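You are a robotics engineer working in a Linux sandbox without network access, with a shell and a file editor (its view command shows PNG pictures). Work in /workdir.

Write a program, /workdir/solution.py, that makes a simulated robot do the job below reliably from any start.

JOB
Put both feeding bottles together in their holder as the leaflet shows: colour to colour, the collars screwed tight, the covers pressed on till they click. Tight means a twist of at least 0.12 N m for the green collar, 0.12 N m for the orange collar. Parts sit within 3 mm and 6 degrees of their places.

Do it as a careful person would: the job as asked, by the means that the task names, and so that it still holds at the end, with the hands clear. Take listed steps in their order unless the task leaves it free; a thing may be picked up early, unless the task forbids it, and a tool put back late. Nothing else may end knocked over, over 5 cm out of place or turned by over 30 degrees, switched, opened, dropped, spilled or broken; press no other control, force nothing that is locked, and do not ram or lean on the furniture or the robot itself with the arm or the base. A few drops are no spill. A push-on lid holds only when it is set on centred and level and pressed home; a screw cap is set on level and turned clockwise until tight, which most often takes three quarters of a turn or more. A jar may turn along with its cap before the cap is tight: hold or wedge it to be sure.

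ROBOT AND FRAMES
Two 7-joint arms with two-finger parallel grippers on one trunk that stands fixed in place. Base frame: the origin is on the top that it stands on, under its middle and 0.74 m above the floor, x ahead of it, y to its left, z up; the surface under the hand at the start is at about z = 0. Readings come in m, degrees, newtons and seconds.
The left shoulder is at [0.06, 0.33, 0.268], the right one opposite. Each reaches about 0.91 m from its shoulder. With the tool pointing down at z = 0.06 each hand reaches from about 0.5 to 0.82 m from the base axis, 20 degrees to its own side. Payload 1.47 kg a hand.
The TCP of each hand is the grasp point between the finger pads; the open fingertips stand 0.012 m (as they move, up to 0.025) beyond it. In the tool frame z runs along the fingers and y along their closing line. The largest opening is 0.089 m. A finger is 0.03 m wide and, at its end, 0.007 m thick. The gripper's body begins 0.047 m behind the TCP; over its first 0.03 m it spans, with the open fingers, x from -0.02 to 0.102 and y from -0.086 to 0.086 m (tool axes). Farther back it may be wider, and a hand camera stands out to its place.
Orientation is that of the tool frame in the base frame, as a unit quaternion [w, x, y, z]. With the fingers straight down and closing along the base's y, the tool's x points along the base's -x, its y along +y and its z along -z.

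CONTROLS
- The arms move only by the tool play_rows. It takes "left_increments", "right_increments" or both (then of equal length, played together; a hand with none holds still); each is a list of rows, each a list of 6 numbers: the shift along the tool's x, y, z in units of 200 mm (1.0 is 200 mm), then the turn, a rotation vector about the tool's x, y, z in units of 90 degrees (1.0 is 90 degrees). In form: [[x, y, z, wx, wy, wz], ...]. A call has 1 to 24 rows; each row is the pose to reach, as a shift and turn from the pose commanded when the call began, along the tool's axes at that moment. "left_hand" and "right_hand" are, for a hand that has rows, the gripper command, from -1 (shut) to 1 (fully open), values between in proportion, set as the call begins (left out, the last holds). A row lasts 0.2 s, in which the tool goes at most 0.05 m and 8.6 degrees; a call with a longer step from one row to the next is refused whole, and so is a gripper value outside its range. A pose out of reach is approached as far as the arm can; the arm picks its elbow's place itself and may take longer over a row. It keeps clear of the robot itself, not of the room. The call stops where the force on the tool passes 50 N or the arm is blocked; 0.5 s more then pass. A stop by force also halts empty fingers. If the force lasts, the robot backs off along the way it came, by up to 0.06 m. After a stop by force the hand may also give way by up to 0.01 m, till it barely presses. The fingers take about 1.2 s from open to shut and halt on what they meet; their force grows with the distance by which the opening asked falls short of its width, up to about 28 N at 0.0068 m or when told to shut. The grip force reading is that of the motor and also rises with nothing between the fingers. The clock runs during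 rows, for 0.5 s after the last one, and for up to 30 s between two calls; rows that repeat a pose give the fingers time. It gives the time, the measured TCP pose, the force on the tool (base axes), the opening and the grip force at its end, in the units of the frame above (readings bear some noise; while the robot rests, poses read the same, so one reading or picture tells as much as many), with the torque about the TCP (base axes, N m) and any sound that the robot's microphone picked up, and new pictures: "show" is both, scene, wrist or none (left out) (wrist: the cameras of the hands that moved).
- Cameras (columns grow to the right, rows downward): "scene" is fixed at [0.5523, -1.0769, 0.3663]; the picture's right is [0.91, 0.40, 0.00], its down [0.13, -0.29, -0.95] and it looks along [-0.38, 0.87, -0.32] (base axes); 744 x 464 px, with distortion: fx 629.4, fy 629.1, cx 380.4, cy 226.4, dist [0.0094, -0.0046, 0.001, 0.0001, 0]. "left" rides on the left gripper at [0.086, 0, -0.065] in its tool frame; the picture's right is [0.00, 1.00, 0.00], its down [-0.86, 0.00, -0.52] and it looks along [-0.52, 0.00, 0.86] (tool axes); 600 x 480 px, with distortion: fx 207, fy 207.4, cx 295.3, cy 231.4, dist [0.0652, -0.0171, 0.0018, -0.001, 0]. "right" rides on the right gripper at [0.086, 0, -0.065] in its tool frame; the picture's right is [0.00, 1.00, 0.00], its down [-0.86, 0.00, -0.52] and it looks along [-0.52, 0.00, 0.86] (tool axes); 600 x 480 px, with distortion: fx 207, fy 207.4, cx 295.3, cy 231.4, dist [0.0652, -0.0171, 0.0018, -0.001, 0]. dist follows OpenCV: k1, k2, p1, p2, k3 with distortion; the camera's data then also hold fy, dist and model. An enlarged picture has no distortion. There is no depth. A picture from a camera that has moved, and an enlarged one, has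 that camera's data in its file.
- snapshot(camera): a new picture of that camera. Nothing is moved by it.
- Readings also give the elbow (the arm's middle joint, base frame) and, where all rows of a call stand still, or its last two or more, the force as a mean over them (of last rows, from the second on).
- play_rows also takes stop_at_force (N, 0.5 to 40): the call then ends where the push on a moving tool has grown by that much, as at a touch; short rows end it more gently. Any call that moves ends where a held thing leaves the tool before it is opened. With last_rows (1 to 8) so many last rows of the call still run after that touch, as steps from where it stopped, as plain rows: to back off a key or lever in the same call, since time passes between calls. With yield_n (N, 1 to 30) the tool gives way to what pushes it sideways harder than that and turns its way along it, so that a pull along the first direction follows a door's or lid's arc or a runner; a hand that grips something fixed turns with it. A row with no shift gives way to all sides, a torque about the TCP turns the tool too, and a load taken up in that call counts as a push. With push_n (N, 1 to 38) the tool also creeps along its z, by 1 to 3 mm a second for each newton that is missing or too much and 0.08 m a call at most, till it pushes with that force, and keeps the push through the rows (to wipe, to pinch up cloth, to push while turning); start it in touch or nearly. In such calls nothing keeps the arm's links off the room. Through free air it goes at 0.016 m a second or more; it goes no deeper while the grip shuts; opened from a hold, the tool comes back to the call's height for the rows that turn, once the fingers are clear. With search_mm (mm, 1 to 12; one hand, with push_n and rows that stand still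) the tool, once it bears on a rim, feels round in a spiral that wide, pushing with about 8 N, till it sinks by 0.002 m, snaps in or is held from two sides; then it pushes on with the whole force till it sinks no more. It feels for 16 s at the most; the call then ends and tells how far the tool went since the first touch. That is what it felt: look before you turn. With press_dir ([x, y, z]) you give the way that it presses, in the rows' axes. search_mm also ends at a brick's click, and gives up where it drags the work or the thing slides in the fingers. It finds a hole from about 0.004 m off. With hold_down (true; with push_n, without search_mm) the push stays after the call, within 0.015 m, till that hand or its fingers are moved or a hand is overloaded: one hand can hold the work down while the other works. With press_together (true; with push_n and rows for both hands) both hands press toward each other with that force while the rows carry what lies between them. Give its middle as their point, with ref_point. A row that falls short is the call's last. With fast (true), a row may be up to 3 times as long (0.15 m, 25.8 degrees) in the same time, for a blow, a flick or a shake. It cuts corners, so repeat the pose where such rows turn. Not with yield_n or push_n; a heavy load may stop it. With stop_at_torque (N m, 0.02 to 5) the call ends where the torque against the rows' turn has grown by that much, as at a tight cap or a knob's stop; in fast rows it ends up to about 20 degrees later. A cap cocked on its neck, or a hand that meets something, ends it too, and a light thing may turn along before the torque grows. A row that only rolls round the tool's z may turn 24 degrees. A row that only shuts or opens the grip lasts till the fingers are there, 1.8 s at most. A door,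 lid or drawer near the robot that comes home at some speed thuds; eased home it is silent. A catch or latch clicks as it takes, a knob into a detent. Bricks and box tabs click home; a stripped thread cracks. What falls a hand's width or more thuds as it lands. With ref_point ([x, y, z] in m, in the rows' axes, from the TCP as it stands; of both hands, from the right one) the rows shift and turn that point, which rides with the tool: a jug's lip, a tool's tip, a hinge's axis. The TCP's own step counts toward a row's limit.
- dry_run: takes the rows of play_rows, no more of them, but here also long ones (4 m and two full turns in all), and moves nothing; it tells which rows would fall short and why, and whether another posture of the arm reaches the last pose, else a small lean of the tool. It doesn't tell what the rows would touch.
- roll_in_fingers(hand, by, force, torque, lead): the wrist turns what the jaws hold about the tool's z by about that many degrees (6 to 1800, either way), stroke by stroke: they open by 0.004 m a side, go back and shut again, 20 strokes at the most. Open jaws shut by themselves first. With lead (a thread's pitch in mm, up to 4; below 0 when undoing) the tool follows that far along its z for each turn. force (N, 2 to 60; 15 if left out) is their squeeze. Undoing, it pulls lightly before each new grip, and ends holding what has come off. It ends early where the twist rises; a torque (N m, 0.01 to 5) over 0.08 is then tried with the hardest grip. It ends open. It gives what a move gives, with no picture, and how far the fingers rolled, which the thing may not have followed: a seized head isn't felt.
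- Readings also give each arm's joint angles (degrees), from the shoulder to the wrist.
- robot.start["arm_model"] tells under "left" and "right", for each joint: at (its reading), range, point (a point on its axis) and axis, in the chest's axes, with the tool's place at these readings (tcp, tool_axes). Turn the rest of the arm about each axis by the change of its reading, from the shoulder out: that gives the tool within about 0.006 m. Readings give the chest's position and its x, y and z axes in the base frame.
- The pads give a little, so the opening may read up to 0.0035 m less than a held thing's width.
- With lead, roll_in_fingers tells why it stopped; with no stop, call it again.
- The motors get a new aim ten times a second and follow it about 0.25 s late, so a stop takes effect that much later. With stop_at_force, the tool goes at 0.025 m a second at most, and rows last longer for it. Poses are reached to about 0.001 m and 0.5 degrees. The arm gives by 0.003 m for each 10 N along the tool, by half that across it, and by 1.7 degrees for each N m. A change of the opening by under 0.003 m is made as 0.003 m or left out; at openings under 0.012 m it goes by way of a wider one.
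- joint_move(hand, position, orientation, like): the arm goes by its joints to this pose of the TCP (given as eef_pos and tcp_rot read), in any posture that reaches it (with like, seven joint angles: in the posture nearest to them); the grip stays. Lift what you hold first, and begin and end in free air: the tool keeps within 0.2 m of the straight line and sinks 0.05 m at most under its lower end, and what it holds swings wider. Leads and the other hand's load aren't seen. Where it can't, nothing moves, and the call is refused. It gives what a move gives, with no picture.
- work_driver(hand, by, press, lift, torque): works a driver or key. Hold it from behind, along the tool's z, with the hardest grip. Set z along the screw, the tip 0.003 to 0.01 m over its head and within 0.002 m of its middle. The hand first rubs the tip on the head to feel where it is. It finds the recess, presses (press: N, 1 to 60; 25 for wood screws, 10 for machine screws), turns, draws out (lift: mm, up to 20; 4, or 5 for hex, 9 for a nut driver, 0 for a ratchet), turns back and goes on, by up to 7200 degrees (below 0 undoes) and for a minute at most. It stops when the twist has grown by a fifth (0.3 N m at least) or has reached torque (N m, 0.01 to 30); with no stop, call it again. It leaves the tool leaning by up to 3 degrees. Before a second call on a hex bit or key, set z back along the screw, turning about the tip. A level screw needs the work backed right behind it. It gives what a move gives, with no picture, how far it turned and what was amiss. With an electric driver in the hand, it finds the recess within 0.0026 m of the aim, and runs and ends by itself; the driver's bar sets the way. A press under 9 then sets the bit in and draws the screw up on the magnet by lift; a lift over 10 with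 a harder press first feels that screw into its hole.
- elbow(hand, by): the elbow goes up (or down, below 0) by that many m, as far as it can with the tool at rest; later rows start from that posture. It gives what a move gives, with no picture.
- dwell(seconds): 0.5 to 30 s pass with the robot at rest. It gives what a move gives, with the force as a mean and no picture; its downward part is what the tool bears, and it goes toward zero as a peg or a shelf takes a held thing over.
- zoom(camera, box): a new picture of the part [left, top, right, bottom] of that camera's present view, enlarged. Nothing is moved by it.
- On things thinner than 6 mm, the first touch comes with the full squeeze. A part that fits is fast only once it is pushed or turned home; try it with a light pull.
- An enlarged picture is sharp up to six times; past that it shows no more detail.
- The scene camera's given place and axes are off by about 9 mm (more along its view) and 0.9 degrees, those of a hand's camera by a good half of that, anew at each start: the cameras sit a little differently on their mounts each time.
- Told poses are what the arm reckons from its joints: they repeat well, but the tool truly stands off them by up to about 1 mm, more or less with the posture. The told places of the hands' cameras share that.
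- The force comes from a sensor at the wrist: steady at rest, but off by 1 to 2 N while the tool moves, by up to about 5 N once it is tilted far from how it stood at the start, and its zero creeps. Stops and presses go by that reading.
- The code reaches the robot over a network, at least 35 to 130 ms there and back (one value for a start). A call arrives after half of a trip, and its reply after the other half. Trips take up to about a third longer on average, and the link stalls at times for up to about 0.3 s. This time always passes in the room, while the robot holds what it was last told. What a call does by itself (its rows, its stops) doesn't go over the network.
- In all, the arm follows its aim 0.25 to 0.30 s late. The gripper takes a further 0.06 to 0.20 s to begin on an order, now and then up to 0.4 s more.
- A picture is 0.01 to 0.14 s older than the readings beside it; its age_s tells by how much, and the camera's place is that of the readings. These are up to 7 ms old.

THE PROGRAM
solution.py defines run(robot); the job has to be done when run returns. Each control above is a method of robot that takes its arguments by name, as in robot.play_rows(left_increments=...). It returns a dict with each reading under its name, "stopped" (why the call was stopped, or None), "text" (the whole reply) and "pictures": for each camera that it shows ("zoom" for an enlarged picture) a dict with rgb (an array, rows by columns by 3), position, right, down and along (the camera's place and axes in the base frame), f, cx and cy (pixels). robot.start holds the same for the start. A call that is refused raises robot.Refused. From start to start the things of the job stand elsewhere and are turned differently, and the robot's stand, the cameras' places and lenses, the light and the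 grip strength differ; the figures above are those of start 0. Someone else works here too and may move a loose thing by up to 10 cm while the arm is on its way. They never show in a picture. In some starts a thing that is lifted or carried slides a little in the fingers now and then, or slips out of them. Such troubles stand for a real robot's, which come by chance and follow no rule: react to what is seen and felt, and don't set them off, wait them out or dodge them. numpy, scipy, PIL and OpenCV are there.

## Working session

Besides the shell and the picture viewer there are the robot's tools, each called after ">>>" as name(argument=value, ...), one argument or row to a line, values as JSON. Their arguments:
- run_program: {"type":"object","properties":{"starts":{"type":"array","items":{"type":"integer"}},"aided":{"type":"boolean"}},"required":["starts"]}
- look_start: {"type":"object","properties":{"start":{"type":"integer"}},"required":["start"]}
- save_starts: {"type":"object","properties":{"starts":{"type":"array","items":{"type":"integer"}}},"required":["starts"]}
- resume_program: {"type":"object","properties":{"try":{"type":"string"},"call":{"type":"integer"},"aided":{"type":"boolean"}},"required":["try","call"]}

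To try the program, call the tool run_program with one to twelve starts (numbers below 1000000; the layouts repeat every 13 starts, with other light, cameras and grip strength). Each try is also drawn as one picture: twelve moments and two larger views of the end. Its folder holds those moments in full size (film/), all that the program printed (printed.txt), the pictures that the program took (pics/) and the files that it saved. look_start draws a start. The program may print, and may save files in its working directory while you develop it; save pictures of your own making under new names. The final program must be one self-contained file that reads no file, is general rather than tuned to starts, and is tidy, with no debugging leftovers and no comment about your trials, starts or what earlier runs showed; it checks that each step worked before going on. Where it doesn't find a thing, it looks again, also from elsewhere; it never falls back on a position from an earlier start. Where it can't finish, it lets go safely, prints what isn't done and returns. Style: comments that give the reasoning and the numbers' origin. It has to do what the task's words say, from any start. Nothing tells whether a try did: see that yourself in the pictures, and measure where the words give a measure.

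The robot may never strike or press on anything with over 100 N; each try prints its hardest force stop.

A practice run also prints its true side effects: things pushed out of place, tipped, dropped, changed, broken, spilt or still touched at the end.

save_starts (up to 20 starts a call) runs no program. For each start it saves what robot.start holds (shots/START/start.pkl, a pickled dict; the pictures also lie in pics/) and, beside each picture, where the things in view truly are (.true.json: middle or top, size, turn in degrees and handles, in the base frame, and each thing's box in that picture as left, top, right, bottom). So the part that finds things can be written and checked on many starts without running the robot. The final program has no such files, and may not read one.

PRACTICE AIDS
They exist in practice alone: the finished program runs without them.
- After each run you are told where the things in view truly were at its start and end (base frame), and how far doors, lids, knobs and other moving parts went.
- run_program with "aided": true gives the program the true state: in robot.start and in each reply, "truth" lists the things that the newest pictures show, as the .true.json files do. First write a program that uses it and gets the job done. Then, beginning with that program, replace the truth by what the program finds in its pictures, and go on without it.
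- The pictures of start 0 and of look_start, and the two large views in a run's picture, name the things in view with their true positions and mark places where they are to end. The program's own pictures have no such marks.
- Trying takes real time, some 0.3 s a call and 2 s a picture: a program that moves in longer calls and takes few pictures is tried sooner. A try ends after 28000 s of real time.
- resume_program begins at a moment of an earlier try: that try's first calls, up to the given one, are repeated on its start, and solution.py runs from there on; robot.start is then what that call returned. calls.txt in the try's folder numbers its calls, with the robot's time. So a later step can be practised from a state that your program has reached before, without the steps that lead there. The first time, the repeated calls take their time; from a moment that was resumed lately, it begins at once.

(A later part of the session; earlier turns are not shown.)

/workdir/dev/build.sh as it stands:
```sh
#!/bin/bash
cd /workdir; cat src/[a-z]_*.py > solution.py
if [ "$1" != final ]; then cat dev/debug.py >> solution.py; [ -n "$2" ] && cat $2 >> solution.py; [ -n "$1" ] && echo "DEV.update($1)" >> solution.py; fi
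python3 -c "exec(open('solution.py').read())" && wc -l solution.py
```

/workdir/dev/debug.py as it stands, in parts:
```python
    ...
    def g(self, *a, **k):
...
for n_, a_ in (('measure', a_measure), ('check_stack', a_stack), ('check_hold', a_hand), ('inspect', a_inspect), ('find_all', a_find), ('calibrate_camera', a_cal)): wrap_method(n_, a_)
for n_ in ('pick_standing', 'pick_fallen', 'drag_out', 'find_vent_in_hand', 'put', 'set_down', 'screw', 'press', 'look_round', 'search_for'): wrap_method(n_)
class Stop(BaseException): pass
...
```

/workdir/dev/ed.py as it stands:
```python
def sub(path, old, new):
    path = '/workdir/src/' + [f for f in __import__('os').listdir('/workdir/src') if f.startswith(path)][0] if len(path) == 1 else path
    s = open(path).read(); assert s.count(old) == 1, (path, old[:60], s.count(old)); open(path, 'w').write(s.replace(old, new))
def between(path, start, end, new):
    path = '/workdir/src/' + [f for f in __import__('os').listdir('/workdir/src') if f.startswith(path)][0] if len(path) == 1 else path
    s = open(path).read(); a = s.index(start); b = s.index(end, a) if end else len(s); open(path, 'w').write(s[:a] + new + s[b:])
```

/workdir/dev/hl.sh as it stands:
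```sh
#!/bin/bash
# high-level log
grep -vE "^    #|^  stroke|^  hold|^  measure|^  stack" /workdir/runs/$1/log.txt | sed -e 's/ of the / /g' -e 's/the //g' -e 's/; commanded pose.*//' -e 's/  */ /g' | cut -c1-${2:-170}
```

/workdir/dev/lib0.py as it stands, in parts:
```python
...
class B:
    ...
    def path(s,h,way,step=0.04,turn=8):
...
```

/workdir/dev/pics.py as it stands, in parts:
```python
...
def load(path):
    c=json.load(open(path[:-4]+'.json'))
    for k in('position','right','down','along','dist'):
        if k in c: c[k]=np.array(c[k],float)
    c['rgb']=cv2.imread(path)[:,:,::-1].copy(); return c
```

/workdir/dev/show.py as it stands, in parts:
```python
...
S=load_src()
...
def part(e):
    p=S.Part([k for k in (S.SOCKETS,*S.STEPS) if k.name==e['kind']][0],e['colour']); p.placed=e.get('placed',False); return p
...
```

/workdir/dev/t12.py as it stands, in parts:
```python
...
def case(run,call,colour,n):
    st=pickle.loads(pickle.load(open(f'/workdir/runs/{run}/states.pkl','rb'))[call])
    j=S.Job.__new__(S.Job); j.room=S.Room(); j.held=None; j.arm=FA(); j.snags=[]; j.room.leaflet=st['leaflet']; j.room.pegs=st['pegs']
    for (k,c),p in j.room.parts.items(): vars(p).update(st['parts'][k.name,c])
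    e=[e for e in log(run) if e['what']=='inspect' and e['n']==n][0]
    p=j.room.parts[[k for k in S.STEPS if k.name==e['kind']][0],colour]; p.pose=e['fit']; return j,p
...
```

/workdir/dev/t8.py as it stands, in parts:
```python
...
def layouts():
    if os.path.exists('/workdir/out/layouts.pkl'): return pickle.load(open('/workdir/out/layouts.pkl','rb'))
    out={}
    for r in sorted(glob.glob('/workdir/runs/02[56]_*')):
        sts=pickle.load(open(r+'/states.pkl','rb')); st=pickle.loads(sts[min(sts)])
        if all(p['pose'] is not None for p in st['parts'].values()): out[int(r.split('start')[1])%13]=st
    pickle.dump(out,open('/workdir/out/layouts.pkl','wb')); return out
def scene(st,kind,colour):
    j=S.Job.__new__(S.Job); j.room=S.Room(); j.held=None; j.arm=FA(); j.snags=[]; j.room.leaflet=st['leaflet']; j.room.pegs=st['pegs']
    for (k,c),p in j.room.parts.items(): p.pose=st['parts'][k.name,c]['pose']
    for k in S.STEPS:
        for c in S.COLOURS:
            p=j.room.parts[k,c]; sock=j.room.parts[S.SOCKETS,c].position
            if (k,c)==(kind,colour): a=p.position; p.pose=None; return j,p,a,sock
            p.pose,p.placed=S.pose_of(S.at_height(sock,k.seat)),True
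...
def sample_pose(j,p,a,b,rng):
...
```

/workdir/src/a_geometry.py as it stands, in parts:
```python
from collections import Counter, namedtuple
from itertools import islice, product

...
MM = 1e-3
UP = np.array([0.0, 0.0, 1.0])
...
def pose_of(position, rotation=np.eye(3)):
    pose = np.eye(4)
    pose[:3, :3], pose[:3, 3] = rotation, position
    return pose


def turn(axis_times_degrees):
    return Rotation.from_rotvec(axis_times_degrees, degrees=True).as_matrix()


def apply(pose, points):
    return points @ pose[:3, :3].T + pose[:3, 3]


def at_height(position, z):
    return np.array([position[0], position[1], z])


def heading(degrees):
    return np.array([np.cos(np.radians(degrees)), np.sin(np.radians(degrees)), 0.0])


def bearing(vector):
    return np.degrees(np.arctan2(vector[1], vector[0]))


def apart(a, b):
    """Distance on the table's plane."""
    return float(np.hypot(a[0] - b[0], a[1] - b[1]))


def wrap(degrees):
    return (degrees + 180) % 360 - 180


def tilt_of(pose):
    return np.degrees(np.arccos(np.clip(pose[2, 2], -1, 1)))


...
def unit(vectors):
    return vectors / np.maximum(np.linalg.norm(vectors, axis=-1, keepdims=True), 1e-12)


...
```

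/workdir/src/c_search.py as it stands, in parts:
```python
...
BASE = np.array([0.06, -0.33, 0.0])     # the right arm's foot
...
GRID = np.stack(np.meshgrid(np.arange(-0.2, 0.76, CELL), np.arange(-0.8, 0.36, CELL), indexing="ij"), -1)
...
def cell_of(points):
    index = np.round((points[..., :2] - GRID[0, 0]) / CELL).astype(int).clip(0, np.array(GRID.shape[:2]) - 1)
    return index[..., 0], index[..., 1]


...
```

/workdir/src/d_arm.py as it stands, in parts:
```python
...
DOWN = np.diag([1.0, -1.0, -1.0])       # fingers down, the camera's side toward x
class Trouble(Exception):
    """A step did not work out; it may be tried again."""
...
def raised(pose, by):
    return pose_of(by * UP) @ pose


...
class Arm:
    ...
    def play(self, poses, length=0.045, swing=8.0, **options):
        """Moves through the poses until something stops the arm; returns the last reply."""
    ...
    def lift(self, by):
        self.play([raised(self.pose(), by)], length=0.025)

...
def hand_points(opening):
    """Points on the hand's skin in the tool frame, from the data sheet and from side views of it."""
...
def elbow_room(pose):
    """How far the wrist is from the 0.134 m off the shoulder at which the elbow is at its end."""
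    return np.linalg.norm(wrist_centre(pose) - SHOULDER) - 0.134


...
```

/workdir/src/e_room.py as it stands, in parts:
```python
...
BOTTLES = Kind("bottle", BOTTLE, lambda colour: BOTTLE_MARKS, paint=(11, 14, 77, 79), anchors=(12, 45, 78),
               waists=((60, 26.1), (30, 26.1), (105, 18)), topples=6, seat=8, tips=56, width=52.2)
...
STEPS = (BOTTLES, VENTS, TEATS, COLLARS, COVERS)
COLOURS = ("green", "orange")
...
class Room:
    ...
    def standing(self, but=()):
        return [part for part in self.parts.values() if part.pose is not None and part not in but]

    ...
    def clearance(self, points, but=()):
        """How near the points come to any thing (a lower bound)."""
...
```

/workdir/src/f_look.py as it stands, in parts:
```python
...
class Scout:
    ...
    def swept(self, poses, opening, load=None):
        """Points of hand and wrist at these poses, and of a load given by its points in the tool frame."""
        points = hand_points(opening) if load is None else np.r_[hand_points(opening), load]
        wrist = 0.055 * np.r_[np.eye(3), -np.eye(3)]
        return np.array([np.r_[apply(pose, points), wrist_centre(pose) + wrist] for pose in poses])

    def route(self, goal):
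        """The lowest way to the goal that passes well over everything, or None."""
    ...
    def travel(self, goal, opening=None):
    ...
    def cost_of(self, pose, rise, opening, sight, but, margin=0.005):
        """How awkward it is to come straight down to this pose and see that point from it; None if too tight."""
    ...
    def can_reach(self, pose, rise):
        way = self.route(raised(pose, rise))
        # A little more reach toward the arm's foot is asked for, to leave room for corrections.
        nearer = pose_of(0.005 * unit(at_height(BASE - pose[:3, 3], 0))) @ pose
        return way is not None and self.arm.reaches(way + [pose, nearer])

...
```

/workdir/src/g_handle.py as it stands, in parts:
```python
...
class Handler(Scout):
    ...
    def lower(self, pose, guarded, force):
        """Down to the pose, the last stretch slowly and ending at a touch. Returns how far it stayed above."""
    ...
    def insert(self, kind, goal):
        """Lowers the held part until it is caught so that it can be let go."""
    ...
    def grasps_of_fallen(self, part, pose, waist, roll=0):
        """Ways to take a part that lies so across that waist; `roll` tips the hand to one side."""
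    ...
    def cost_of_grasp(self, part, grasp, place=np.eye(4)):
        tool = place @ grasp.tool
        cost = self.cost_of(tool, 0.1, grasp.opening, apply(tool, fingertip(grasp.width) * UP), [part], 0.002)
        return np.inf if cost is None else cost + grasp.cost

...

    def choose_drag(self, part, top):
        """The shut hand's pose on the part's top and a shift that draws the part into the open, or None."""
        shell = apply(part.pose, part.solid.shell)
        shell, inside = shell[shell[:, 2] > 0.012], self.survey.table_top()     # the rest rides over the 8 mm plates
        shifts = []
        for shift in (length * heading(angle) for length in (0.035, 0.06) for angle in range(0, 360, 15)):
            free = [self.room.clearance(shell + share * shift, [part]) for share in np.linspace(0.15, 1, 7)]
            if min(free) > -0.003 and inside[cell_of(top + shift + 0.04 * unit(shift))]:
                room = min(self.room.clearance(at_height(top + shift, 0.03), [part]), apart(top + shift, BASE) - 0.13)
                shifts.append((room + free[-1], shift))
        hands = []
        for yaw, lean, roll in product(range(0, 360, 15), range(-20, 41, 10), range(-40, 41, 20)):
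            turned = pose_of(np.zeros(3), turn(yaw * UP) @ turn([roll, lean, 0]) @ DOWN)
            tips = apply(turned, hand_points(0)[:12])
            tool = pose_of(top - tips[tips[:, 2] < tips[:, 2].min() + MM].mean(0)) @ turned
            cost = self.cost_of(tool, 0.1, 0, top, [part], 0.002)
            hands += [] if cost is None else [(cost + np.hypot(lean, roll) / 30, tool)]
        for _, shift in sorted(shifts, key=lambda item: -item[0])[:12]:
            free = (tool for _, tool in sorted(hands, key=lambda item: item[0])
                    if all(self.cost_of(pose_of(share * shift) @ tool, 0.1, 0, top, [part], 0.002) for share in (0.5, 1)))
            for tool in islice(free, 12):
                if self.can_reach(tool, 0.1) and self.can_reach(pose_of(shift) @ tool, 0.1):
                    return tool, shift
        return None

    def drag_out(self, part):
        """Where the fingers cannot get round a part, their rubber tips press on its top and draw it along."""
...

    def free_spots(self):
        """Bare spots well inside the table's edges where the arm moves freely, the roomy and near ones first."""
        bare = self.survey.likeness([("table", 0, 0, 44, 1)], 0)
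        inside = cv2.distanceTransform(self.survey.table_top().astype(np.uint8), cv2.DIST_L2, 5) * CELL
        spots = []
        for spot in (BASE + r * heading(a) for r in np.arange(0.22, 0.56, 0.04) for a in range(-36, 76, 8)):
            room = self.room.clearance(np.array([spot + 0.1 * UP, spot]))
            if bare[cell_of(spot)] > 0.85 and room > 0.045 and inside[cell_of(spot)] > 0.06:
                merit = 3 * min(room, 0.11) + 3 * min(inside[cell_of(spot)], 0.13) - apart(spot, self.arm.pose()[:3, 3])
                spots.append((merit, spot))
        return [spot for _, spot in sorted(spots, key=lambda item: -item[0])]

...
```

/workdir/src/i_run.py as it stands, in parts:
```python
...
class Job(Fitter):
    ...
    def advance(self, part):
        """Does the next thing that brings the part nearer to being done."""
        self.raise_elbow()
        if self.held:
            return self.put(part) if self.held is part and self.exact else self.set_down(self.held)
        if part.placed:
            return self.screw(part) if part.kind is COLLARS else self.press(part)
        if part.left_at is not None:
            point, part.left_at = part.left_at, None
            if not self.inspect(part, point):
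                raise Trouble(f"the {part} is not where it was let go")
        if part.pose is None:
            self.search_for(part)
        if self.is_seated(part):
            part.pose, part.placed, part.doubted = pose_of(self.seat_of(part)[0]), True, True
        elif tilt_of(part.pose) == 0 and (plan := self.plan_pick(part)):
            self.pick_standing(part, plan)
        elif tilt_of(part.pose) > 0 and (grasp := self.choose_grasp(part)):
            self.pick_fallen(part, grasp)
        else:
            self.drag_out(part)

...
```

View /workdir/out/m1.png

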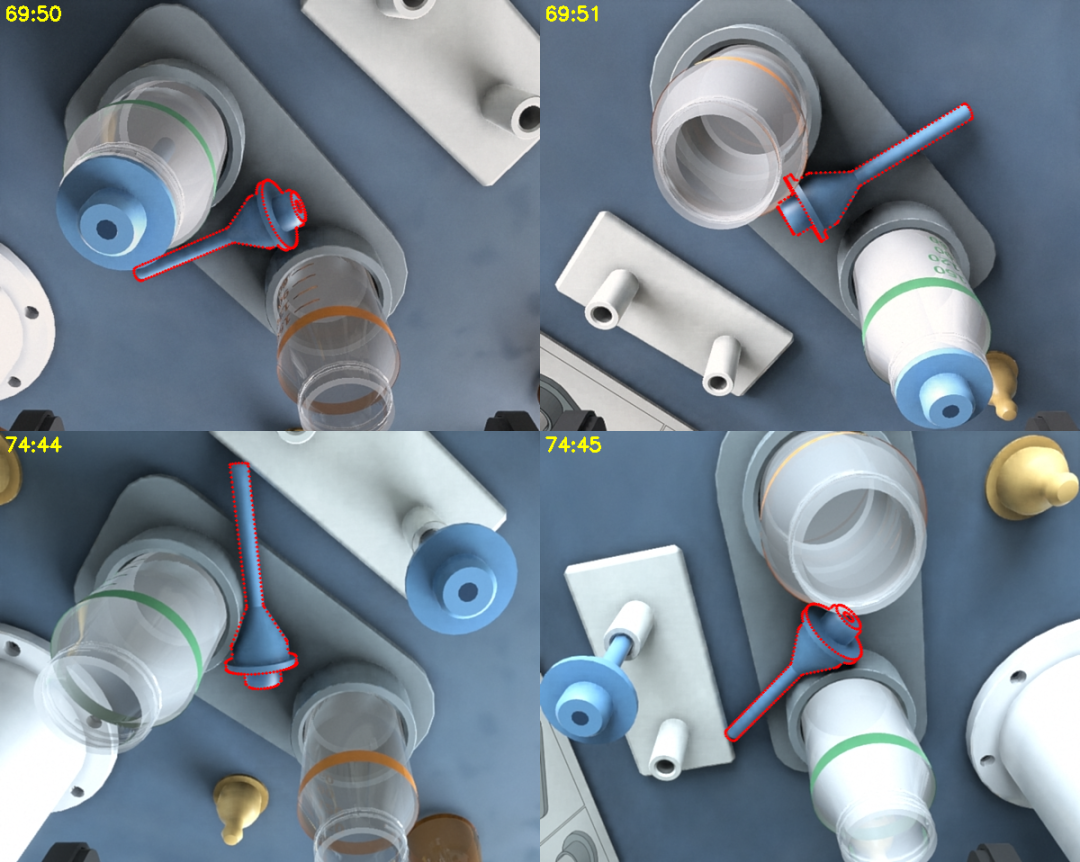

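```bash
cd /workdir; cat > /tmp/e1.py <<'E'
import sys; sys.path.insert(0,'dev')
from ed import *
between('g', "    def choose_drag(self, part, top):", "    def free_spots(self):", '''    def ways_out(self, part, middle):
        """Shifts over the table that take the part past its neighbours into the open, the roomiest first."""
        shell, inside = apply(part.pose, part.solid.shell), self.survey.table_top()
        # A part that lies on the table cannot climb the 8 mm plates; one that lies on them can slide off.
        shell = shell[shell[:, 2] > min(middle[2] - part.solid.radius, 0.008) + 0.004]
        shifts = []
        for shift in (length * heading(angle) for length in (0.025, 0.04, 0.06) for angle in range(0, 360, 15)):
            free = [self.room.clearance(shell + share * shift, [part]) for share in np.linspace(0.15, 1, 7)]
            if min(free) > -0.003 and inside[cell_of(middle + shift + 0.04 * unit(shift))]:
                end = at_height(middle + shift, 0.03)
                shifts.append((free[-1] + min(self.room.clearance(end, [part]), apart(end, BASE) - 0.1), shift))
        return [shift for _, shift in sorted(shifts, key=lambda item: -item[0])]

    def choose_shove(self, part, middle):
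        """The shut hand's poses behind the part and at the end of a shove, and the part's shift; or None."""
        def cost(tool, but):
            cost = self.cost_of(tool, 0.1, 0, middle, but, 0.002)
            return np.inf if cost is None else cost

        tips, hands = hand_points(0)[:12], []
        for yaw, lean, roll in product(range(0, 360, 15), range(-24, 49, 12), range(-48, 49, 16)):
            turned = turn(yaw * UP) @ turn([roll, lean, 0]) @ DOWN
            points = tips @ turned.T
            tool = pose_of(middle - points[points[:, 2] < points[:, 2].min() + MM].mean(0), turned)
            hands.append((cost(tool, [part]) + np.hypot(lean, roll) / 30, tool))
        hands = [tool for its_cost, tool in sorted(hands, key=lambda item: item[0]) if its_cost < np.inf]

        def strokes(shift):
            for tool, higher in product(hands, (-0.002, 0.005)):
                poses = [raised(pose_of(along * unit(shift)) @ tool, higher) for along in np.arange(-0.06, 0.06, 0.006)]
                # The stroke begins where the hand is just clear of the part, and meets it about 6 mm on.
                first = next((i for i in range(8, -1, -1) if cost(poses[i], []) < np.inf), None)
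                if first is not None:
                    poses = poses[first:first + 2 + round(np.linalg.norm(shift) / 0.006)]
                    if all(cost(pose, [part]) < np.inf for pose in poses[::-2]):
                        yield poses[0], poses[-1]

        for shift in self.ways_out(part, middle):
            for start, end in islice(strokes(shift), 8):
                if self.can_reach(start, 0.1) and self.can_reach(end, 0.1):
                    return start, end, shift
        return None

    def shove_out(self, part):
        """Where the fingers cannot get round a part, their shut tips shove it to where they can."""
        middle = apply(part.pose, np.median(part.kind.anchors) * UP)
        # A bottle that stands would only be knocked over.
        shove = self.choose_shove(part, middle) if part.kind is not BOTTLES or tilt_of(part.pose) > 30 else None
        if shove is None:
            raise Trouble(f"no way to take the {part}")
        start, end, shift = shove
        self.travel(raised(start, 0.1), 0)
        if self.lower(start, 2 * part.solid.radius, 4) > 0.005:
            raise Trouble(f"the fingers met something behind the {part}")
        part.left_at = apply(part.pose, part.kind.anchors[-1] * UP) + shift
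        part.pose, part.astray = None, True
        self.arm.play([end], length=0.005, stop_at_force=5)
        self.arm.lift(0.1)

''')
sub('i','self.drag_out(part)','self.shove_out(part)')
sub('dev/debug.py',"'drag_out'","'shove_out'")
E
python3 /tmp/e1.py; dev/build.sh; cat dev/t4.py | head -20
cat > dev/t13.py <<'E'
import sys; sys.path.insert(0,'/workdir/dev')
from t12 import *
class SV:
    def table_top(self): return S.GRID[...,0]>-0.02
def drag(j,p):
    j.survey=SV(); j.can_reach=lambda pose,rise:j.route(S.raised(pose,rise)) is not None and S.elbow_room(pose)>0
    mid=S.apply(p.pose,np.median(p.kind.anchors)*S.UP); t0=time.time(); d=j.choose_shove(p,mid)
    if d is None: print('   none %.0fs'%(time.time()-t0), len(j.ways_out(p,mid))); return None
    return mid*1e3,d[2]*1e3,round(180-S.tilt_of(d[0])),round(S.wrap(S.bearing(d[0][:3,0])-S.bearing(mid-S.BASE))),round(time.time()-t0,1),d[2]
def graspable(j,p,pose): return any(j.cost_of_grasp(p,g)<np.inf and S.elbow_room(g.tool)>0 for roll in (0,18,-18) for w in p.kind.waists for g in j.grasps_of_fallen(p,pose,w,roll))
if __name__=='__main__':
  for a in (('030_start69',172,'orange',50),('030_start74',199,'green',44)):
    j,p=case(*a)
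    for i in range(3):
        d=drag(j,p); g=d and graspable(j,p,S.pose_of(d[-1])@p.pose); print(d and d[:-1], g)
        if g or not d: break
        p.pose=S.pose_of(d[-1])@p.pose
  Ls=layouts(); rng=np.random.default_rng(0)
  for kind in S.STEPS:
    res=[]
    for i in range(int(sys.argv[1])):
        n=sorted(Ls)[i%len(Ls)]; j,p,a,b=scene(Ls[n],kind,S.COLOURS[rng.integers(2)]); p.pose=None; pose=sample_pose(j,p,b,b,rng); p.pose=pose; r=''
        while not graspable(j,p,p.pose):
            d=drag(j,p); r+='d' if d else 'X'
            if not d or len(r)>3: print('  ',kind.name,n,S.apply(p.pose,p.solid.height/2*S.UP)*1e3,round(S.tilt_of(p.pose)),'sockets',[j.room.parts[S.SOCKETS,c].position*1e3 for c in S.COLOURS]); break
            p.pose=S.pose_of(d[-1])@p.pose
        res.append(r)
    print(kind.name,Counter(res))
E
time python3 dev/t13.py 0
```

```text
2052 solution.py
# offline: likely_places on logged surveys
import sys,glob,time,numpy as np
sys.path.insert(0,'/workdir/dev')
from show import *
np.set_printoptions(precision=0,suppress=True,linewidth=200)
S.N={}
def job_of(run,e):
    j=S.Job.__new__(S.Job); j.room=S.Room(); j.held=None
    for k,c,pose,placed in e['parts']:
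        p=[q for q in j.room.parts.values() if q.kind.name==k and q.colour==c][0]; p.pose,p.placed=pose,placed
    vs=[view(run,v) for v in e['views']]; t=S.table_colour(vs); j.room.leaflet=S.Survey(vs,t).leaflet()
    j.survey=S.Survey(vs,t,lambda eye,pts:S.leaflet_hides(j.room.leaflet,eye,pts)); return j
def truths(e):
    T={}
    for v in e.get('views',[e]):
        for t in v['truth']: T[t['name'],tuple(np.round(t['centre'],2))]=t
    return list(T.values())
if __name__=='__main__':
  for run in [r.split('/')[-1] for p in sys.argv[1:] for r in sorted(glob.glob('/workdir/runs/'+p))]:
    L=log(run); seen=set()
(array([ 258., -283.,   25.]), array([-22., -13.,   0.]), 32, 107, 4.3) False
(array([ 237., -295.,   25.]), array([-22., -13.,   0.]), 48, -56, 5.3) False
(array([ 215., -308.,   25.]), array([-24.,  -6.,   0.]), 60, -52, 25.1) True
   none 2s 11
None None
bottle Counter()
vent tube Counter()
teat Counter()
collar Counter()
cover Counter()
real	0m42.500s
user	0m41.881s
sys	0m0.796s
```

```bash
cd /workdir; cat > dev/t14.py <<'E'
import sys; sys.path.insert(0,'/workdir/dev')
from t13 import *
from itertools import product
j,p=case('030_start74',199,'green',44)
mid=S.apply(p.pose,.086*S.UP); print('mid',mid*1e3,'tip',p.position*1e3,[(str(q),q.position*1e3) for q in j.room.standing([p])], 'base', S.apart(mid,S.BASE))
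j.survey=SV(); print([np.round(s*1e3) for s in j.ways_out(p,mid)])
tips=S.hand_points(0)[:12]; out=[]
for yaw, lean, roll in product(range(0, 360, 15), range(-24, 61, 12), range(-48, 49, 16)):
    turned = S.turn(yaw * S.UP) @ S.turn([roll, lean, 0]) @ S.DOWN
    points = tips @ turned.T
    tool = S.pose_of(mid - points[points[:, 2] < points[:, 2].min() + .001].mean(0), turned)
    pts=j.swept([S.raised(tool,z) for z in np.linspace(0,.1,8)],0)
    out.append((round(j.room.clearance(pts,[p])*1e3,1),yaw,lean,roll,round(S.wrap(S.bearing(tool[:3,0])-S.bearing(mid-S.BASE))),round(S.elbow_room(tool)*1e3)))
for o in sorted(out)[::-1][:14]: print([float(x) for x in o])
E
python3 dev/t14.py
```

```text
mid [ 219. -295.   25.] tip [ 222. -211.    7.] [('socket of the green bottle', array([ 181., -266.,    0.])), ('socket of the orange bottle', array([ 260., -343.,    0.])), ('green bottle', array([ 181., -266.,    8.])), ('orange bottle', array([ 260., -343.,    8.])), ('vent tube of the orange bottle', array([ 301., -245.,    8.])), ('teat of the green bottle', array([ 104., -198.,    0.])), ('teat of the orange bottle', array([ 184., -400.,    0.])), ('green collar', array([ -89., -280.,    0.])), ('orange collar', array([ 335., -609.,    0.])), ('green cover', array([  18., -157.,    0.])), ('orange cover', array([ 312., -453.,    0.]))] base 0.1626387172953017
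[array([24.,  6.,  0.]), array([39., 10.,  0.]), array([18., 18.,  0.]), array([58., 16.,  0.]), array([22., 12.,  0.]), array([20., 35.,  0.]), array([25.,  0.,  0.]), array([13., 22.,  0.]), array([60.,  0.,  0.]), array([40.,  0.,  0.]), array([ -0., -25.,   0.])]
[2.2, 165.0, 12.0, -16.0, 151.0, -104.0]
[1.9, 120.0, 12.0, 16.0, 109.0, 20.0]
[1.0, 225.0, 60.0, -16.0, -162.0, 3.0]
[0.8, 330.0, -12.0, -32.0, -39.0, 59.0]
[0.7, 165.0, 0.0, 16.0, 153.0, -1.0]
[0.7, 120.0, 0.0, -16.0, 108.0, -108.0]
[0.1, 150.0, 12.0, -32.0, 134.0, -118.0]
[0.0, 210.0, 48.0, -32.0, 180.0, -4.0]
[-0.2, 150.0, 0.0, 16.0, 138.0, 11.0]
[-0.4, 165.0, 12.0, 32.0, 156.0, 34.0]
[-0.6, 330.0, 0.0, -32.0, -42.0, 76.0]
[-0.6, 150.0, 0.0, 32.0, 138.0, 76.0]
[-0.8, 330.0, 0.0, 48.0, -42.0, -45.0]
[-0.8, 135.0, 0.0, 16.0, 123.0, 21.0]
```

```bash
cd /workdir; cat > dev/t15.py <<'E'
# hemmed-in cases: collect ungraspable poses near the seat
import sys; sys.path.insert(0,'/workdir/dev')
from t13 import *
Ls=layouts(); seed=int(sys.argv[1]); rng=np.random.default_rng(seed); out=[]; t0=time.time(); cnt=Counter()
i=0
while time.time()-t0<float(sys.argv[2]):
    kind=S.STEPS[1:][i%4] if i%9<8 else S.BOTTLES; n=sorted(Ls)[rng.integers(len(Ls))]; c=S.COLOURS[rng.integers(2)]; i+=1
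    j,p,a,b=scene(Ls[n],kind,c); pose=sample_pose(j,p,b,b,rng); p.pose=pose; cnt[kind.name]+=1
    if not graspable(j,p,pose): out.append((n,kind.name,c,pose))
pickle.dump(out,open(f'/workdir/out/hemmed{seed}.pkl','wb')); print(cnt,Counter(o[1] for o in out),sorted(Ls))
E
export OMP_NUM_THREADS=1; python3 dev/t15.py 1 240 & python3 dev/t15.py 2 240; wait
```

```text
Counter({'vent tube': 41, 'teat': 41, 'collar': 41, 'cover': 40, 'bottle': 20}) Counter({'cover': 9, 'collar': 7, 'vent tube': 5, 'teat': 2, 'bottle': 1}) [1, 2, 3, 4, 5, 6, 7, 8, 9, 10, 11, 12]
Counter({'vent tube': 42, 'teat': 42, 'collar': 42, 'cover': 41, 'bottle': 20}) Counter({'collar': 8, 'teat': 8, 'vent tube': 6, 'cover': 2}) [1, 2, 3, 4, 5, 6, 7, 8, 9, 10, 11, 12]
```

```bash
cd /workdir; cat > dev/t16.py <<'E'
import sys; sys.path.insert(0,'/workdir/dev')
from t13 import *
import t13
Ls=layouts(); res=Counter()
for n,kn,c,pose in pickle.load(open(f'/workdir/out/hemmed{sys.argv[1]}.pkl','rb')):
    kind=[k for k in S.STEPS if k.name==kn][0]; j,p,a,b=scene(Ls[n],kind,c); p.pose=pose; r=''; t0=time.time()
    so=[j.room.parts[S.SOCKETS,c].position for c in S.COLOURS]; u=S.unit(so[1]-so[0]); v=np.cross(S.UP,u); m=(so[0]+so[1])/2
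    def loc(): d=S.apply(p.pose,np.median(kind.anchors)*S.UP)-m; return np.array([d@u,d@v,d[2]])*1e3
    l0=loc()
    while not graspable(j,p,p.pose):
        d=drag(j,p); r+='d' if d else 'X'
        if not d or len(r)>3: break
        p.pose=S.pose_of(d[-1])@p.pose
    res[r]+=1
    print(kn,'L',n,'r=%.0f'%(S.apart(m,S.BASE)*1e3),l0,'tilt',round(S.tilt_of(pose)),r,loc() if r!='X' else '','%.0fs'%(time.time()-t0),flush=True)
print(res)
E
export OMP_NUM_THREADS=1; (timeout 560 python3 dev/t16.py 1 > /tmp/o1 &  timeout 560 python3 dev/t16.py 2 > /tmp/o2; wait); cat /tmp/o1 /tmp/o2 | tr -s ' '
```

```text
collar L 8 r=213 [-16. -41. 31.] tilt 90 ddd [ -4. -42. 31.] 314s
collar L 2 r=199 [-11. 12. 31.] tilt 90 dddd [ 9. -37. 31.] 229s
collar L 4 r=197 [ 15. -37. 31.] tilt 90 dddd [ 15. -37. 31.] 228s
 none 6s 16
vent tube L 5 r=190 [ 33. -45. 22.] tilt 83 dX [ 3. -19. 22.] 36s
collar L 3 r=168 [ 11. -51. 31.] tilt 90 dddd [ 14. -66. 31.] 131s
collar L 2 r=199 [ -9. -41. 31.] tilt 90 dd [-15. -54. 31.] 94s
vent tube L 12 r=277 [13. 27. 25.] tilt 81 d [29. 85. 25.] 5s
teat L 1 r=189 [-113. 9. 14.] tilt 109 d [-144. 60. 14.] 17s
collar L 5 r=190 [-39. -79. 11.] tilt 180 d [ -3. -96. 11.] 13s
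```

```bash
cd /workdir; cat > /tmp/e1.py <<'E'
import sys; sys.path.insert(0,'dev')
from ed import *
between('g', "    def ways_out(self, part, middle):", "    def shove_out(self, part):", '''    def shut_hands_at(self, part, point):
        """The handiest poses in which the shut fingertips get down to that point of the part."""
        tips, hands = hand_points(0)[:12], []
        for yaw, lean, roll in product(range(0, 360, 15), range(-24, 49, 12), range(-48, 49, 16)):
            turned = turn(yaw * UP) @ turn([roll, lean, 0]) @ DOWN
            points = tips @ turned.T
            tool = pose_of(point - points[points[:, 2] < points[:, 2].min() + MM].mean(0), turned)
            cost = self.cost_of(tool, 0.1, 0, point, [part], 0.0015) if elbow_room(tool) > 0 else None
            hands += [] if cost is None else [(cost + np.hypot(lean, roll) / 60, tool)]
        return [tool for _, tool in sorted(hands, key=lambda item: item[0])[:40]]

    def choose_shove(self, part, middle):
        """The shut hand's poses behind the part and at the end of a shove, and the part's shift; or None."""
        shell, inside = apply(part.pose, part.solid.shell), self.survey.table_top()
        # A part that lies on the table cannot climb the 8 mm plates; one that lies on them can slide off.
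        shell = shell[shell[:, 2] > min(middle[2] - part.solid.radius, 0.008) + 0.004]

        def room_at(shift):
            """How far the part would be from the tall things and the arm's foot, which keep the hand off."""
            return min(self.room.clearance(at_height(middle + shift, 0.06), [part]), apart(middle + shift, BASE) - 0.09)

        def lets_pass(shift):
            return self.room.clearance(shell + shift, [part]) > -0.003 and inside[cell_of(middle + 1.5 * shift)]

        def is_free(tool, but):
            return self.room.clearance(self.swept([raised(tool, z) for z in (0, 0.02, 0.05)], 0), but) > 0.0015

        hands, shoves = self.shut_hands_at(part, middle), []
        for step in (0.008 * heading(angle) for angle in range(0, 360, 15)):
            shifts = list(takewhile(lets_pass, (count * step for count in range(1, 12))))
            for tool in hands if shifts and max(map(room_at, shifts)) > room_at(0) else ():
                # The stroke begins just behind the part, or over the thin end of one that tapers.
                starts = (pose_of(higher * UP - back * step) @ tool for back in range(2, 7) for higher in (0, 0.006))
                start = next((pose for pose in starts if is_free(pose, [])), None)
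                for shift in shifts if start is not None else ():
                    end = pose_of(shift + step / 2) @ start
                    if not is_free(end, [part]):
                        break
                    shoves.append((room_at(shift) - room_at(0), start, end, shift))
        for gain, start, end, shift in sorted(shoves, key=lambda shove: -shove[0])[:40]:
            if gain > 0.003 and self.can_reach(start, 0.1) and self.can_reach(end, 0.1):
                return start, end, shift
        return None

''')
sub('a','import islice, product','import islice, product, takewhile')
E
python3 /tmp/e1.py; dev/build.sh; sed -i "s/, len(j.ways_out(p,mid)))/)/" dev/t13.py
export OMP_NUM_THREADS=1; (timeout 560 python3 dev/t16.py 1 > /tmp/o1 &  timeout 560 python3 dev/t16.py 2 > /tmp/o2; wait); cat /tmp/o1 /tmp/o2 | tr -s ' ' | grep -v none
```

```text
2053 solution.py
collar L 8 r=213 [-16. -41. 31.] tilt 90 d [ -0. -42. 31.] 17s
collar L 2 r=199 [-11. 12. 31.] tilt 90 ddX [ -4. -49. 31.] 34s
cover L 2 r=199 [ 4. -27. 31.] tilt 97 X 7s
collar L 4 r=197 [-72. -54. 28.] tilt 90 d [-153. -20. 28.] 13s
collar L 12 r=277 [ 2. 35. 31.] tilt 90 d [ 0. -53. 31.] 11s
teat L 10 r=190 [-36. -58. 14.] tilt 109 X 7s
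collar L 11 r=192 [-13. -18. 31.] tilt 90 dX [ -2. -57. 31.] 14s
vent tube L 9 r=164 [ -3. -10. 25.] tilt 78 X 3s
cover L 10 r=190 [-42. -65. 27.] tilt 97 d [-129. -52. 27.] 8s
bottle L 1 r=189 [81. 69. 26.] tilt 90 X 9s
vent tube L 1 r=189 [11. 25. 25.] tilt 79 d [11. 57. 25.] 9s
collar L 6 r=126 [ 88. -49. 31.] tilt 90 dX [ 91. -41. 31.] 18s
cover L 10 r=190 [ 1. -28. 33.] tilt 180 X 8s
cover L 8 r=213 [-20. -47. 30.] tilt 97 dX [ 4. -48. 30.] 21s
cover L 3 r=168 [-11. -41. 33.] tilt 180 X 10s
vent tube L 11 r=192 [-27. -82. 17.] tilt 87 d [ 45. -82. 17.] 6s
teat L 10 r=190 [-2. 9. 22.] tilt 109 d [-11. -54. 22.] 14s
cover L 11 r=192 [ 1. 23. 33.] tilt 180 dX [ 2. -49. 33.] 20s
cover L 9 r=164 [ 7. -48. 30.] tilt 97 dX [ -0. -46. 30.] 19s
cover L 4 r=197 [ 10. -48. 31.] tilt 97 dX [ 3. -45. 31.] 18s
cover L 9 r=164 [-15. -52. 31.] tilt 97 dX [-11. -45. 31.] 18s
vent tube L 1 r=189 [-28. -53. 20.] tilt 80 d [ 3. -61. 20.] 8s
vent tube L 2 r=199 [ 10. -31. 25.] tilt 76 d [ 42. -113. 25.] 5s
collar L 2 r=199 [-5. 32. 19.] tilt 180 dX [ 3. -47. 19.] 30s
Counter({'d': 9, 'dX': 8, 'X': 6, 'ddX': 1})
collar L 4 r=197 [ 15. -37. 31.] tilt 90 dX [ -1. -35. 31.] 18s
vent tube L 5 r=190 [ 33. -45. 22.] tilt 83 d [ 18. -50. 22.] 9s
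collar L 3 r=168 [ 11. -51. 31.] tilt 90 dX [ 3. -51. 31.] 20s
collar L 2 r=199 [ -9. -41. 31.] tilt 90 dX [ -1. -40. 31.] 19s
vent tube L 12 r=277 [13. 27. 25.] tilt 81 d [ 37. 112. 25.] 10s
teat L 1 r=189 [-113. 9. 14.] tilt 109 d [-142. 57. 14.] 11s
collar L 5 r=190 [-39. -79. 11.] tilt 180 dX [ -2. -65. 11.] 19s
teat L 11 r=192 [ 16. -45. 22.] tilt 109 ddX [ 1. -58. 22.] 29s
vent tube L 5 r=190 [ 76. -57. 17.] tilt 82 d [156. -95. 17.] 9s
vent tube L 10 r=190 [ 3. -5. 25.] tilt 76 d [ 9. -53. 25.] 3s
collar L 7 r=161 [-23. -41. 31.] tilt 90 X 8s
vent tube L 10 r=190 [ 22. -35. 25.] tilt 81 d [ 55. -117. 25.] 7s
teat L 5 r=190 [ 15. -42. 22.] tilt 109 d [ -1. -43. 22.] 15s
cover L 8 r=213 [ 10. -59. 31.] tilt 97 d [ 86. -83. 31.] 12s
teat L 12 r=277 [ 20. -30. 22.] tilt 109 dd [ 2. 53. 22.] 23s
teat L 3 r=168 [ -5. -18. 22.] tilt 109 dd [ 77. -78. 22.] 20s
cover L 8 r=213 [-83. -49. 30.] tilt 97 d [-22. -88. 30.] 10s
collar L 2 r=199 [ 7. -61. 24.] tilt 90 d [ 87. -97. 24.] 13s
vent tube L 7 r=161 [ 6. 9. 25.] tilt 78 d [ -3. -46. 25.] 7s
teat L 5 r=190 [-13. -34. 21.] tilt 109 X 9s
collar L 1 r=189 [ 3. 31. 19.] tilt 180 X 13s
teat L 12 r=277 [-21. -39. 22.] tilt 109 d [ -62. -108. 22.] 14s
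teat L 5 r=190 [ 61. -60. 14.] tilt 109 d [140. -98. 14.] 14s
collar L 11 r=192 [ 4. -61. 23.] tilt 90 X 8s
Counter({'d': 13, 'dX': 4, 'X': 4, 'dd': 2, 'ddX': 1})
```

```bash
cd /workdir; grep -n "^172 " runs/030_start69/calls.txt; python3 - <<'E'
import sys; sys.path.insert(0,'dev')
from ed import *
sub('g', "                shoves.append" if False else "        for gain, start, end, shift in sorted(shoves, key=lambda shove: -shove[0])[:40]:", "        for gain, start, end, shift in sorted(shoves, key=lambda shove: -shove[0])[:40]:")
E
dev/build.sh "troubles=4, clock=420, resume=('030_start69',172), survey=1, until=lambda j,p: p.kind is not VENTS"
```

```text
172:172 226.4 s snapshot
2054 solution.py
```

>>> resume_program(
  try="030_start69",
  call=172,
  aided=true,
)

```text
start 69: the program ran to its end; ended at 415 s after 123 calls; force stops 0; side effects: none; picture: runs/033_start69/film.png
truly, at the start (base frame, m): bottle holder middle [0.251, -0.285, 0.017], turned -53.0 degrees; green feeding bottle middle [0.192, -0.081, 0.056], turned -45.0 degrees; vent tube middle [0.322, -0.195, 0.059], turned -45.0 degrees; teat middle [0.159, -0.15, 0.021], turned -18.0 degrees; orange feeding bottle middle [0.404, -0.364, 0.056], turned -47.0 degrees; vent tube middle [0.371, -0.244, 0.059], turned -45.0 degrees; teat middle [0.26, -0.461, 0.021], turned -79.0 degrees; green collar middle [0.012, -0.091, 0.011], turned 44.0 degrees; green teat cover middle [0.113, -0.015, 0.023], turned 34.0 degrees; orange collar middle [0.4, -0.517, 0.011], turned 15.0 degrees; orange teat cover middle [0.445, -0.428, 0.023], turned 61.0 degrees; feeding bottle leaflet middle [0.444, -0.08, 0.133], turned -50.0 degrees; drying stand middle [0.346, -0.219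, 0.022], turned -45.0 degrees
truly, at the end (base frame, m): bottle holder middle [0.245, -0.281, 0.017], turned -52.0 degrees; green feeding bottle middle [0.211, -0.237, 0.064], turned -47.0 degrees; vent tube middle [0.211, -0.237, 0.083], turned -10.0 degrees; teat middle [0.159, -0.15, 0.021], turned -18.0 degrees; orange feeding bottle middle [0.278, -0.324, 0.064], turned -135.0 degrees; vent tube middle [0.278, -0.324, 0.083], turned 102.0 degrees; teat middle [0.26, -0.461, 0.021], turned -79.0 degrees; green collar middle [0.012, -0.091, 0.011], turned 44.0 degrees; green teat cover middle [0.113, -0.015, 0.023], turned 34.0 degrees; orange collar middle [0.4, -0.517, 0.011], turned 15.0 degrees; orange teat cover middle [0.445, -0.428, 0.023], turned 61.0 degrees; drying stand middle [0.346, -0.219, 0.022], turned -45.0 degrees; feeding bottle leaflet middle [0.444, -0.08, 0.133], turned -50.0 degrees; tea set leaflet middle [0.257, 0.54, 0.133], turned 135.0 degrees
EXC Stop('until')
calls 295 pics 26 cpu 48s 284MB twists [] troubles: ['vent tube orange bottle is not where it was let go']
```

```bash
cd /workdir; dev/hl.sh 033_start69 220; grep -A12 "^shove_out" runs/033_start69/log.txt | grep -v dry | cut -c1-200 | head -30
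```

```text
look_round #172
 found ['socg [215, -242]', 'soco [282, -329]', 'teag [158, -150]', 'teao [260, -461]', 'colg [11, -91]', 'colo [399, -518]', 'covg [112, -13]', 'covo [444, -427]'] missing ['vent tube orange bottle']
search_for vent tube orange bottle #184
 inspect vent tube orange bottle pics[6, 7] at [ 260. -280. 30.] -> mid [ 226. -295.9 17.4] tilt 78 to 22 s=0.50 3s true [ 227. -296. 17.] tilt 78
shove_out vent tube orange bottle #193
 inspect vent tube orange bottle pics[8, 9] at [ 209.7 -310.9 24.6] -> mid [ 219.7 -299.5 10.8] tilt 78 to 19 s=0.24 5s true [ 222. -299. 16.] tilt 76
 TROUBLE vent tube orange bottle is not where it was let go
look_round #208
 found ['socg [215, -242]', 'soco [282, -329]', 'teag [158, -150]', 'teao [260, -461]', 'colg [11, -91]', 'colo [399, -518]', 'covg [112, -13]', 'covo [444, -427]'] missing ['vent tube orange bottle']
search_for vent tube orange bottle #220
 inspect vent tube orange bottle pics[15, 16] at [ 252. -288. 20.] -> mid [ 220.5 -299.4 16.9] tilt 77 to 22 s=0.50 3s true [ 222. -299. 16.] tilt 76
shove_out vent tube orange bottle #226
 inspect vent tube orange bottle pics[17, 18] at [ 204.1 -314.6 24.7] -> mid [ 215.9 -302. 16.7] tilt 76 to 22 s=0.40 4s true [ 217. -302. 16.] tilt 76
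shove_out vent tube orange bottle #241
 inspect vent tube orange bottle pics[19, 20] at [ 206.4 -313.3 25.1] -> mid [ 213.9 -303.4 17.6] tilt 76 to 22 s=0.40 5s true [ 215. -304. 16.] tilt 76
pick_fallen vent tube orange bottle #258
set_down vent tube orange bottle #263
 inspect vent tube orange bottle pics[21, 22] at [ 379.1 -382.3 20. ] -> mid [ 395.5 -354.1 12.3] tilt 81 to -126 s=0.60 3s true [ 396. -354. 11.] tilt 81
pick_fallen vent tube orange bottle #279
find_vent_in_hand #283
put vent tube orange bottle #285
Traceback (most recent call last):
 File "solution.py", line 2046, in run
 job.work()
 ~~~~~~~~^^
 File "solution.py", line 1870, in work
 self.advance(part)
 ~~~~~~~~~~~~^^^^^^
 File "solution.py", line 2015, in advance
 if DEV.get('until') and DEV['until'](self, part): raise Stop('until')
 ^^^^^^^^^^^^^^^^^^^
<run_path>.Stop: until

shove_out vent tube of the orange bottle #193
    #197 t=260.0 [9, -1.0] p=[ 295.8 -257.8  152. ] tw=-62 ln=48.0 F=[-0.1, -1.3, 0.4] T=-0.1 w=0.0 g=22.6 e=550  
    #198 t=261.2 [3] p=[ 294.4 -257.3   86.8] tw=-62 ln=48.2 F=[-0.1, -0.7, 0.6] T=-0.06 w=0.0 g=23.4 e=522  
    #199 t=263.2 [7, 4] p=[ 296.1 -257.1   52.4] tw=-62 ln=47.7 F=[-0.3, -0.6, 0.6] T=-0.03 w=0.0 g=22.7 e=503  
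    #200 t=265.2 [13, 5] p=[ 277.8 -268.1   52.9] tw=-61 ln=47.7 F=[-0.1, -0.4, 0.4] T=-0.02 w=0.0 g=22.7 e=514 ['stopped in row 7 (right hand): the force on the tool changed by as much as was asked; 
    #201 t=266.8 [5] p=[ 278.3 -267.7  151.9] tw=-61 ln=47.5 F=[-0.2, -1.1, 0.3] T=-0.08 w=0.0 g=22.5 e=554  
    #203 t=269.7 [11, 1.0] p=[ 259.  -304.2  200.1] tw=70 ln=0.5 F=[-0.3, 0.4, -0.4] T=-0.01 w=88.8 g=0.0 e=461  
    #206 t=272.7 [11, 1.0] p=[ 258.4 -304.5  200.8] tw=-70 ln=0.2 F=[-0.5, 0.1, -0.6] T=0.0 w=88.8 g=0.1 e=436  
  inspect vent tube of the orange bottle pics[8, 9] at [ 209.7 -310.9   24.6] -> mid [ 219.7 -299.5   10.8] tilt 78 to 19 s=0.24 5s true [ 222. -299.   16.] tilt 76
  TROUBLE the vent tube of the orange bottle is not where it was let go
    #208 t=280.1 [] p=[ 258.3 -304.5  200.6] tw=-70 ln=0.4 F=[-0.5, 0.1, -0.4] T=0.0 w=88.8 g=0.0 e=436  
look_round  #208
--
shove_out vent tube of the orange bottle #226
    #230 t=315.0 [9, -1.0] p=[ 289.3 -261.8  152.1] tw=-62 ln=48.1 F=[0.2, -1.0, 0.3] T=-0.1 w=0.0 g=21.0 e=545  
    #231 t=317.0 [3] p=[ 290.1 -260.1   87.7] tw=-62 ln=48.1 F=[0.2, -0.8, 0.5] T=-0.09 w=0.0 g=21.1 e=518  
    #232 t=319.3 [8, 4] p=[ 290.2 -261.    51.8] tw=-61 ln=47.7 F=[-0.3, -0.4, 0.3] T=-0.01 w=0.0 g=21.2 e=501  
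    #233 t=321.1 [13, 5] p=[ 274.5 -269.7   52.4] tw=-60 ln=47.8 F=[-0.1, -0.9, 0.5] T=-0.07 w=0.0 g=20.9 e=509 ['stopped in row 6 (right hand): the force on the tool changed by as much as was asked; 
    #234 t=322.5 [4] p=[ 274.3 -269.9  151.9] tw=-60 ln=47.5 F=[-0.4, -0.5, 0.4] T=-0.03 w=0.0 g=20.7 e=547  
    #236 t=325.4 [11, 1.0] p=[ 259.4 -308.8  200.2] tw=70 ln=0.5 F=[-0.1, 0.2, -0.5] T=0.0 w=88.3 g=0.1 e=461  
    #239 t=328.5 [11, 1.0] p=[ 259.2 -308.3  200.4] tw=-70 ln=0.0 F=[-0.4, 0.2, -0.4] T=-0.01 w=88.3 g=0.1 e=437  
  inspect vent tube of the orange bottle pics[17, 18] at [ 204.1 -314.6   24.7] -> mid [ 215.9 -302.    16.7] tilt 76 to 22 s=0.40 4s true [ 217. -302.   16.] tilt 76
shove_out vent tube of the orange bottle #241
    #244 t=339.2 [5, -1.0] p=[ 284.1 -264.2  151.6] tw=-62 ln=47.8 F=[0.1, -0.8, 0.3] T=-0.08 w=0.0 g=22.9 e=561  
    #245 t=340.6 [3] p=[ 284.9 -264.    87.4] tw=-61 ln=48.2 F=[0.2, -0.6, 0.7] T=-0.08 w=0.0 g=22.4 e=534  
    #246 t=342.6 [7, 4] p=[ 285.4 -263.6   53.1] tw=-61 ln=47.7 F=[0.4, -1.0, 0.7] T=-0.11 w=0.0 g=22.7 e=517  
    #247 t=344.3 [11, 5] p=[ 271.1 -272.1   53.2] tw=-60 ln=47.7 F=[0.2, -1.0, 0.2] T=-0.1 w=0.0 g=22.6 e=524 ['stopped in row 6 (right hand): the force on the tool changed by as much as was asked; th
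    #248 t=345.7 [4] p=[ 271.4 -271.8  153.7] tw=-60 ln=47.6 F=[-0.2, -0.8, 0.3] T=-0.06 w=0.0 g=22.4 e=561  
    #250 t=348.6 [11, 1.0] p=[ 259.1 -307.1  199.5] tw=70 ln=0.5 F=[0.0, 0.0, -0.4] T=0.0 w=88.3 g=0.2 e=459  
    #253 t=351.6 [11, 1.0] p=[ 258.6 -306.5  199.6] tw=-71 ln=0.2 F=[0.0, 0.3, -0.2] T=0.0 w=88.3 g=0.1 e=440  
```

```bash
cd /workdir; cat > /tmp/e1.py <<'E'
import sys; sys.path.insert(0,'dev')
from ed import *
sub('g', '''            return self.room.clearance(self.swept([raised(tool, z) for z in (0, 0.02, 0.05)], 0), but) > 0.0015
''','''            points = self.swept([raised(tool, z) for z in (0, 0.02, 0.05)], 0)
            return min(self.room.clearance(points, but), points[..., 2].min()) > 0.0015
''')
sub('g', '''                # The stroke begins just behind the part, or over the thin end of one that tapers.
                starts = (pose_of(higher * UP - back * step) @ tool for back in range(2, 7) for higher in (0, 0.006))
''','''                # A face that overhangs would wedge the part down, so the foremost corner goes as low as its middle.
                fingers = apply(tool, hand_points(0)[:24])
                sunk = fingers[(fingers @ (unit(step) - 0.3 * UP)).argmax(), 2] - middle[2]
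                # The stroke begins just behind the part, or over the thin end of one that tapers.
                starts = (pose_of((higher - sunk) * UP - back * step) @ tool
                          for back in range(2, 8) for higher in (0, 0.006))
''')
E
python3 /tmp/e1.py; dev/build.sh; python3 dev/t13.py 0 | head -8
export OMP_NUM_THREADS=1; (timeout 500 python3 dev/t16.py 1 > /tmp/o1 &  timeout 500 python3 dev/t16.py 2 > /tmp/o2; wait); cat /tmp/o1 /tmp/o2 | tr -s ' ' | grep -v none | grep -v "^co"
```

```text
2058 solution.py
(array([ 258., -283.,   25.]), array([-35., -20.,   0.]), 32, 107, 4.3) False
   none 2s
None None
   none 1s
None None
bottle Counter()
vent tube Counter()
teat Counter()
teat L 10 r=190 [-36. -58. 14.] tilt 109 X 7s
vent tube L 9 r=164 [ -3. -10. 25.] tilt 78 X 3s
bottle L 1 r=189 [81. 69. 26.] tilt 90 X 10s
vent tube L 1 r=189 [11. 25. 25.] tilt 79 d [ -2. -30. 25.] 10s
vent tube L 11 r=192 [-27. -82. 17.] tilt 87 dX [-27. -58. 17.] 10s
teat L 10 r=190 [-2. 9. 22.] tilt 109 d [-11. -54. 22.] 14s
vent tube L 1 r=189 [-28. -53. 20.] tilt 80 d [ 3. -61. 20.] 9s
vent tube L 2 r=199 [ 10. -31. 25.] tilt 76 X 5s
Counter({'X': 10, 'dX': 8, 'd': 5, 'ddX': 1})
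vent tube L 5 r=190 [ 33. -45. 22.] tilt 83 dX [ 10. -40. 22.] 13s
vent tube L 12 r=277 [13. 27. 25.] tilt 81 d [ -7. -42. 25.] 12s
teat L 1 r=189 [-113. 9. 14.] tilt 109 d [-92. 94. 14.] 12s
teat L 11 r=192 [ 16. -45. 22.] tilt 109 dX [ 0. -46. 22.] 21s
vent tube L 5 r=190 [ 76. -57. 17.] tilt 82 d [156. -95. 17.] 10s
vent tube L 10 r=190 [ 3. -5. 25.] tilt 76 d [ 9. -53. 25.] 4s
vent tube L 10 r=190 [ 22. -35. 25.] tilt 81 dX [ -1. -32. 25.] 12s
teat L 5 r=190 [ 15. -42. 22.] tilt 109 dX [ -1. -39. 22.] 19s
teat L 12 r=277 [ 20. -30. 22.] tilt 109 dd [ 2. 53. 22.] 23s
teat L 3 r=168 [ -5. -18. 22.] tilt 109 ddX [ 1. -49. 22.] 29s
vent tube L 7 r=161 [ 6. 9. 25.] tilt 78 d [ -3. -46. 25.] 8s
teat L 5 r=190 [-13. -34. 21.] tilt 109 X 9s
teat L 12 r=277 [-21. -39. 22.] tilt 109 d [ 2. -33. 22.] 17s
teat L 5 r=190 [ 61. -60. 14.] tilt 109 d [147. -76. 14.] 13s
Counter({'d': 10, 'dX': 8, 'X': 4, 'dd': 1, 'ddX': 1})
```

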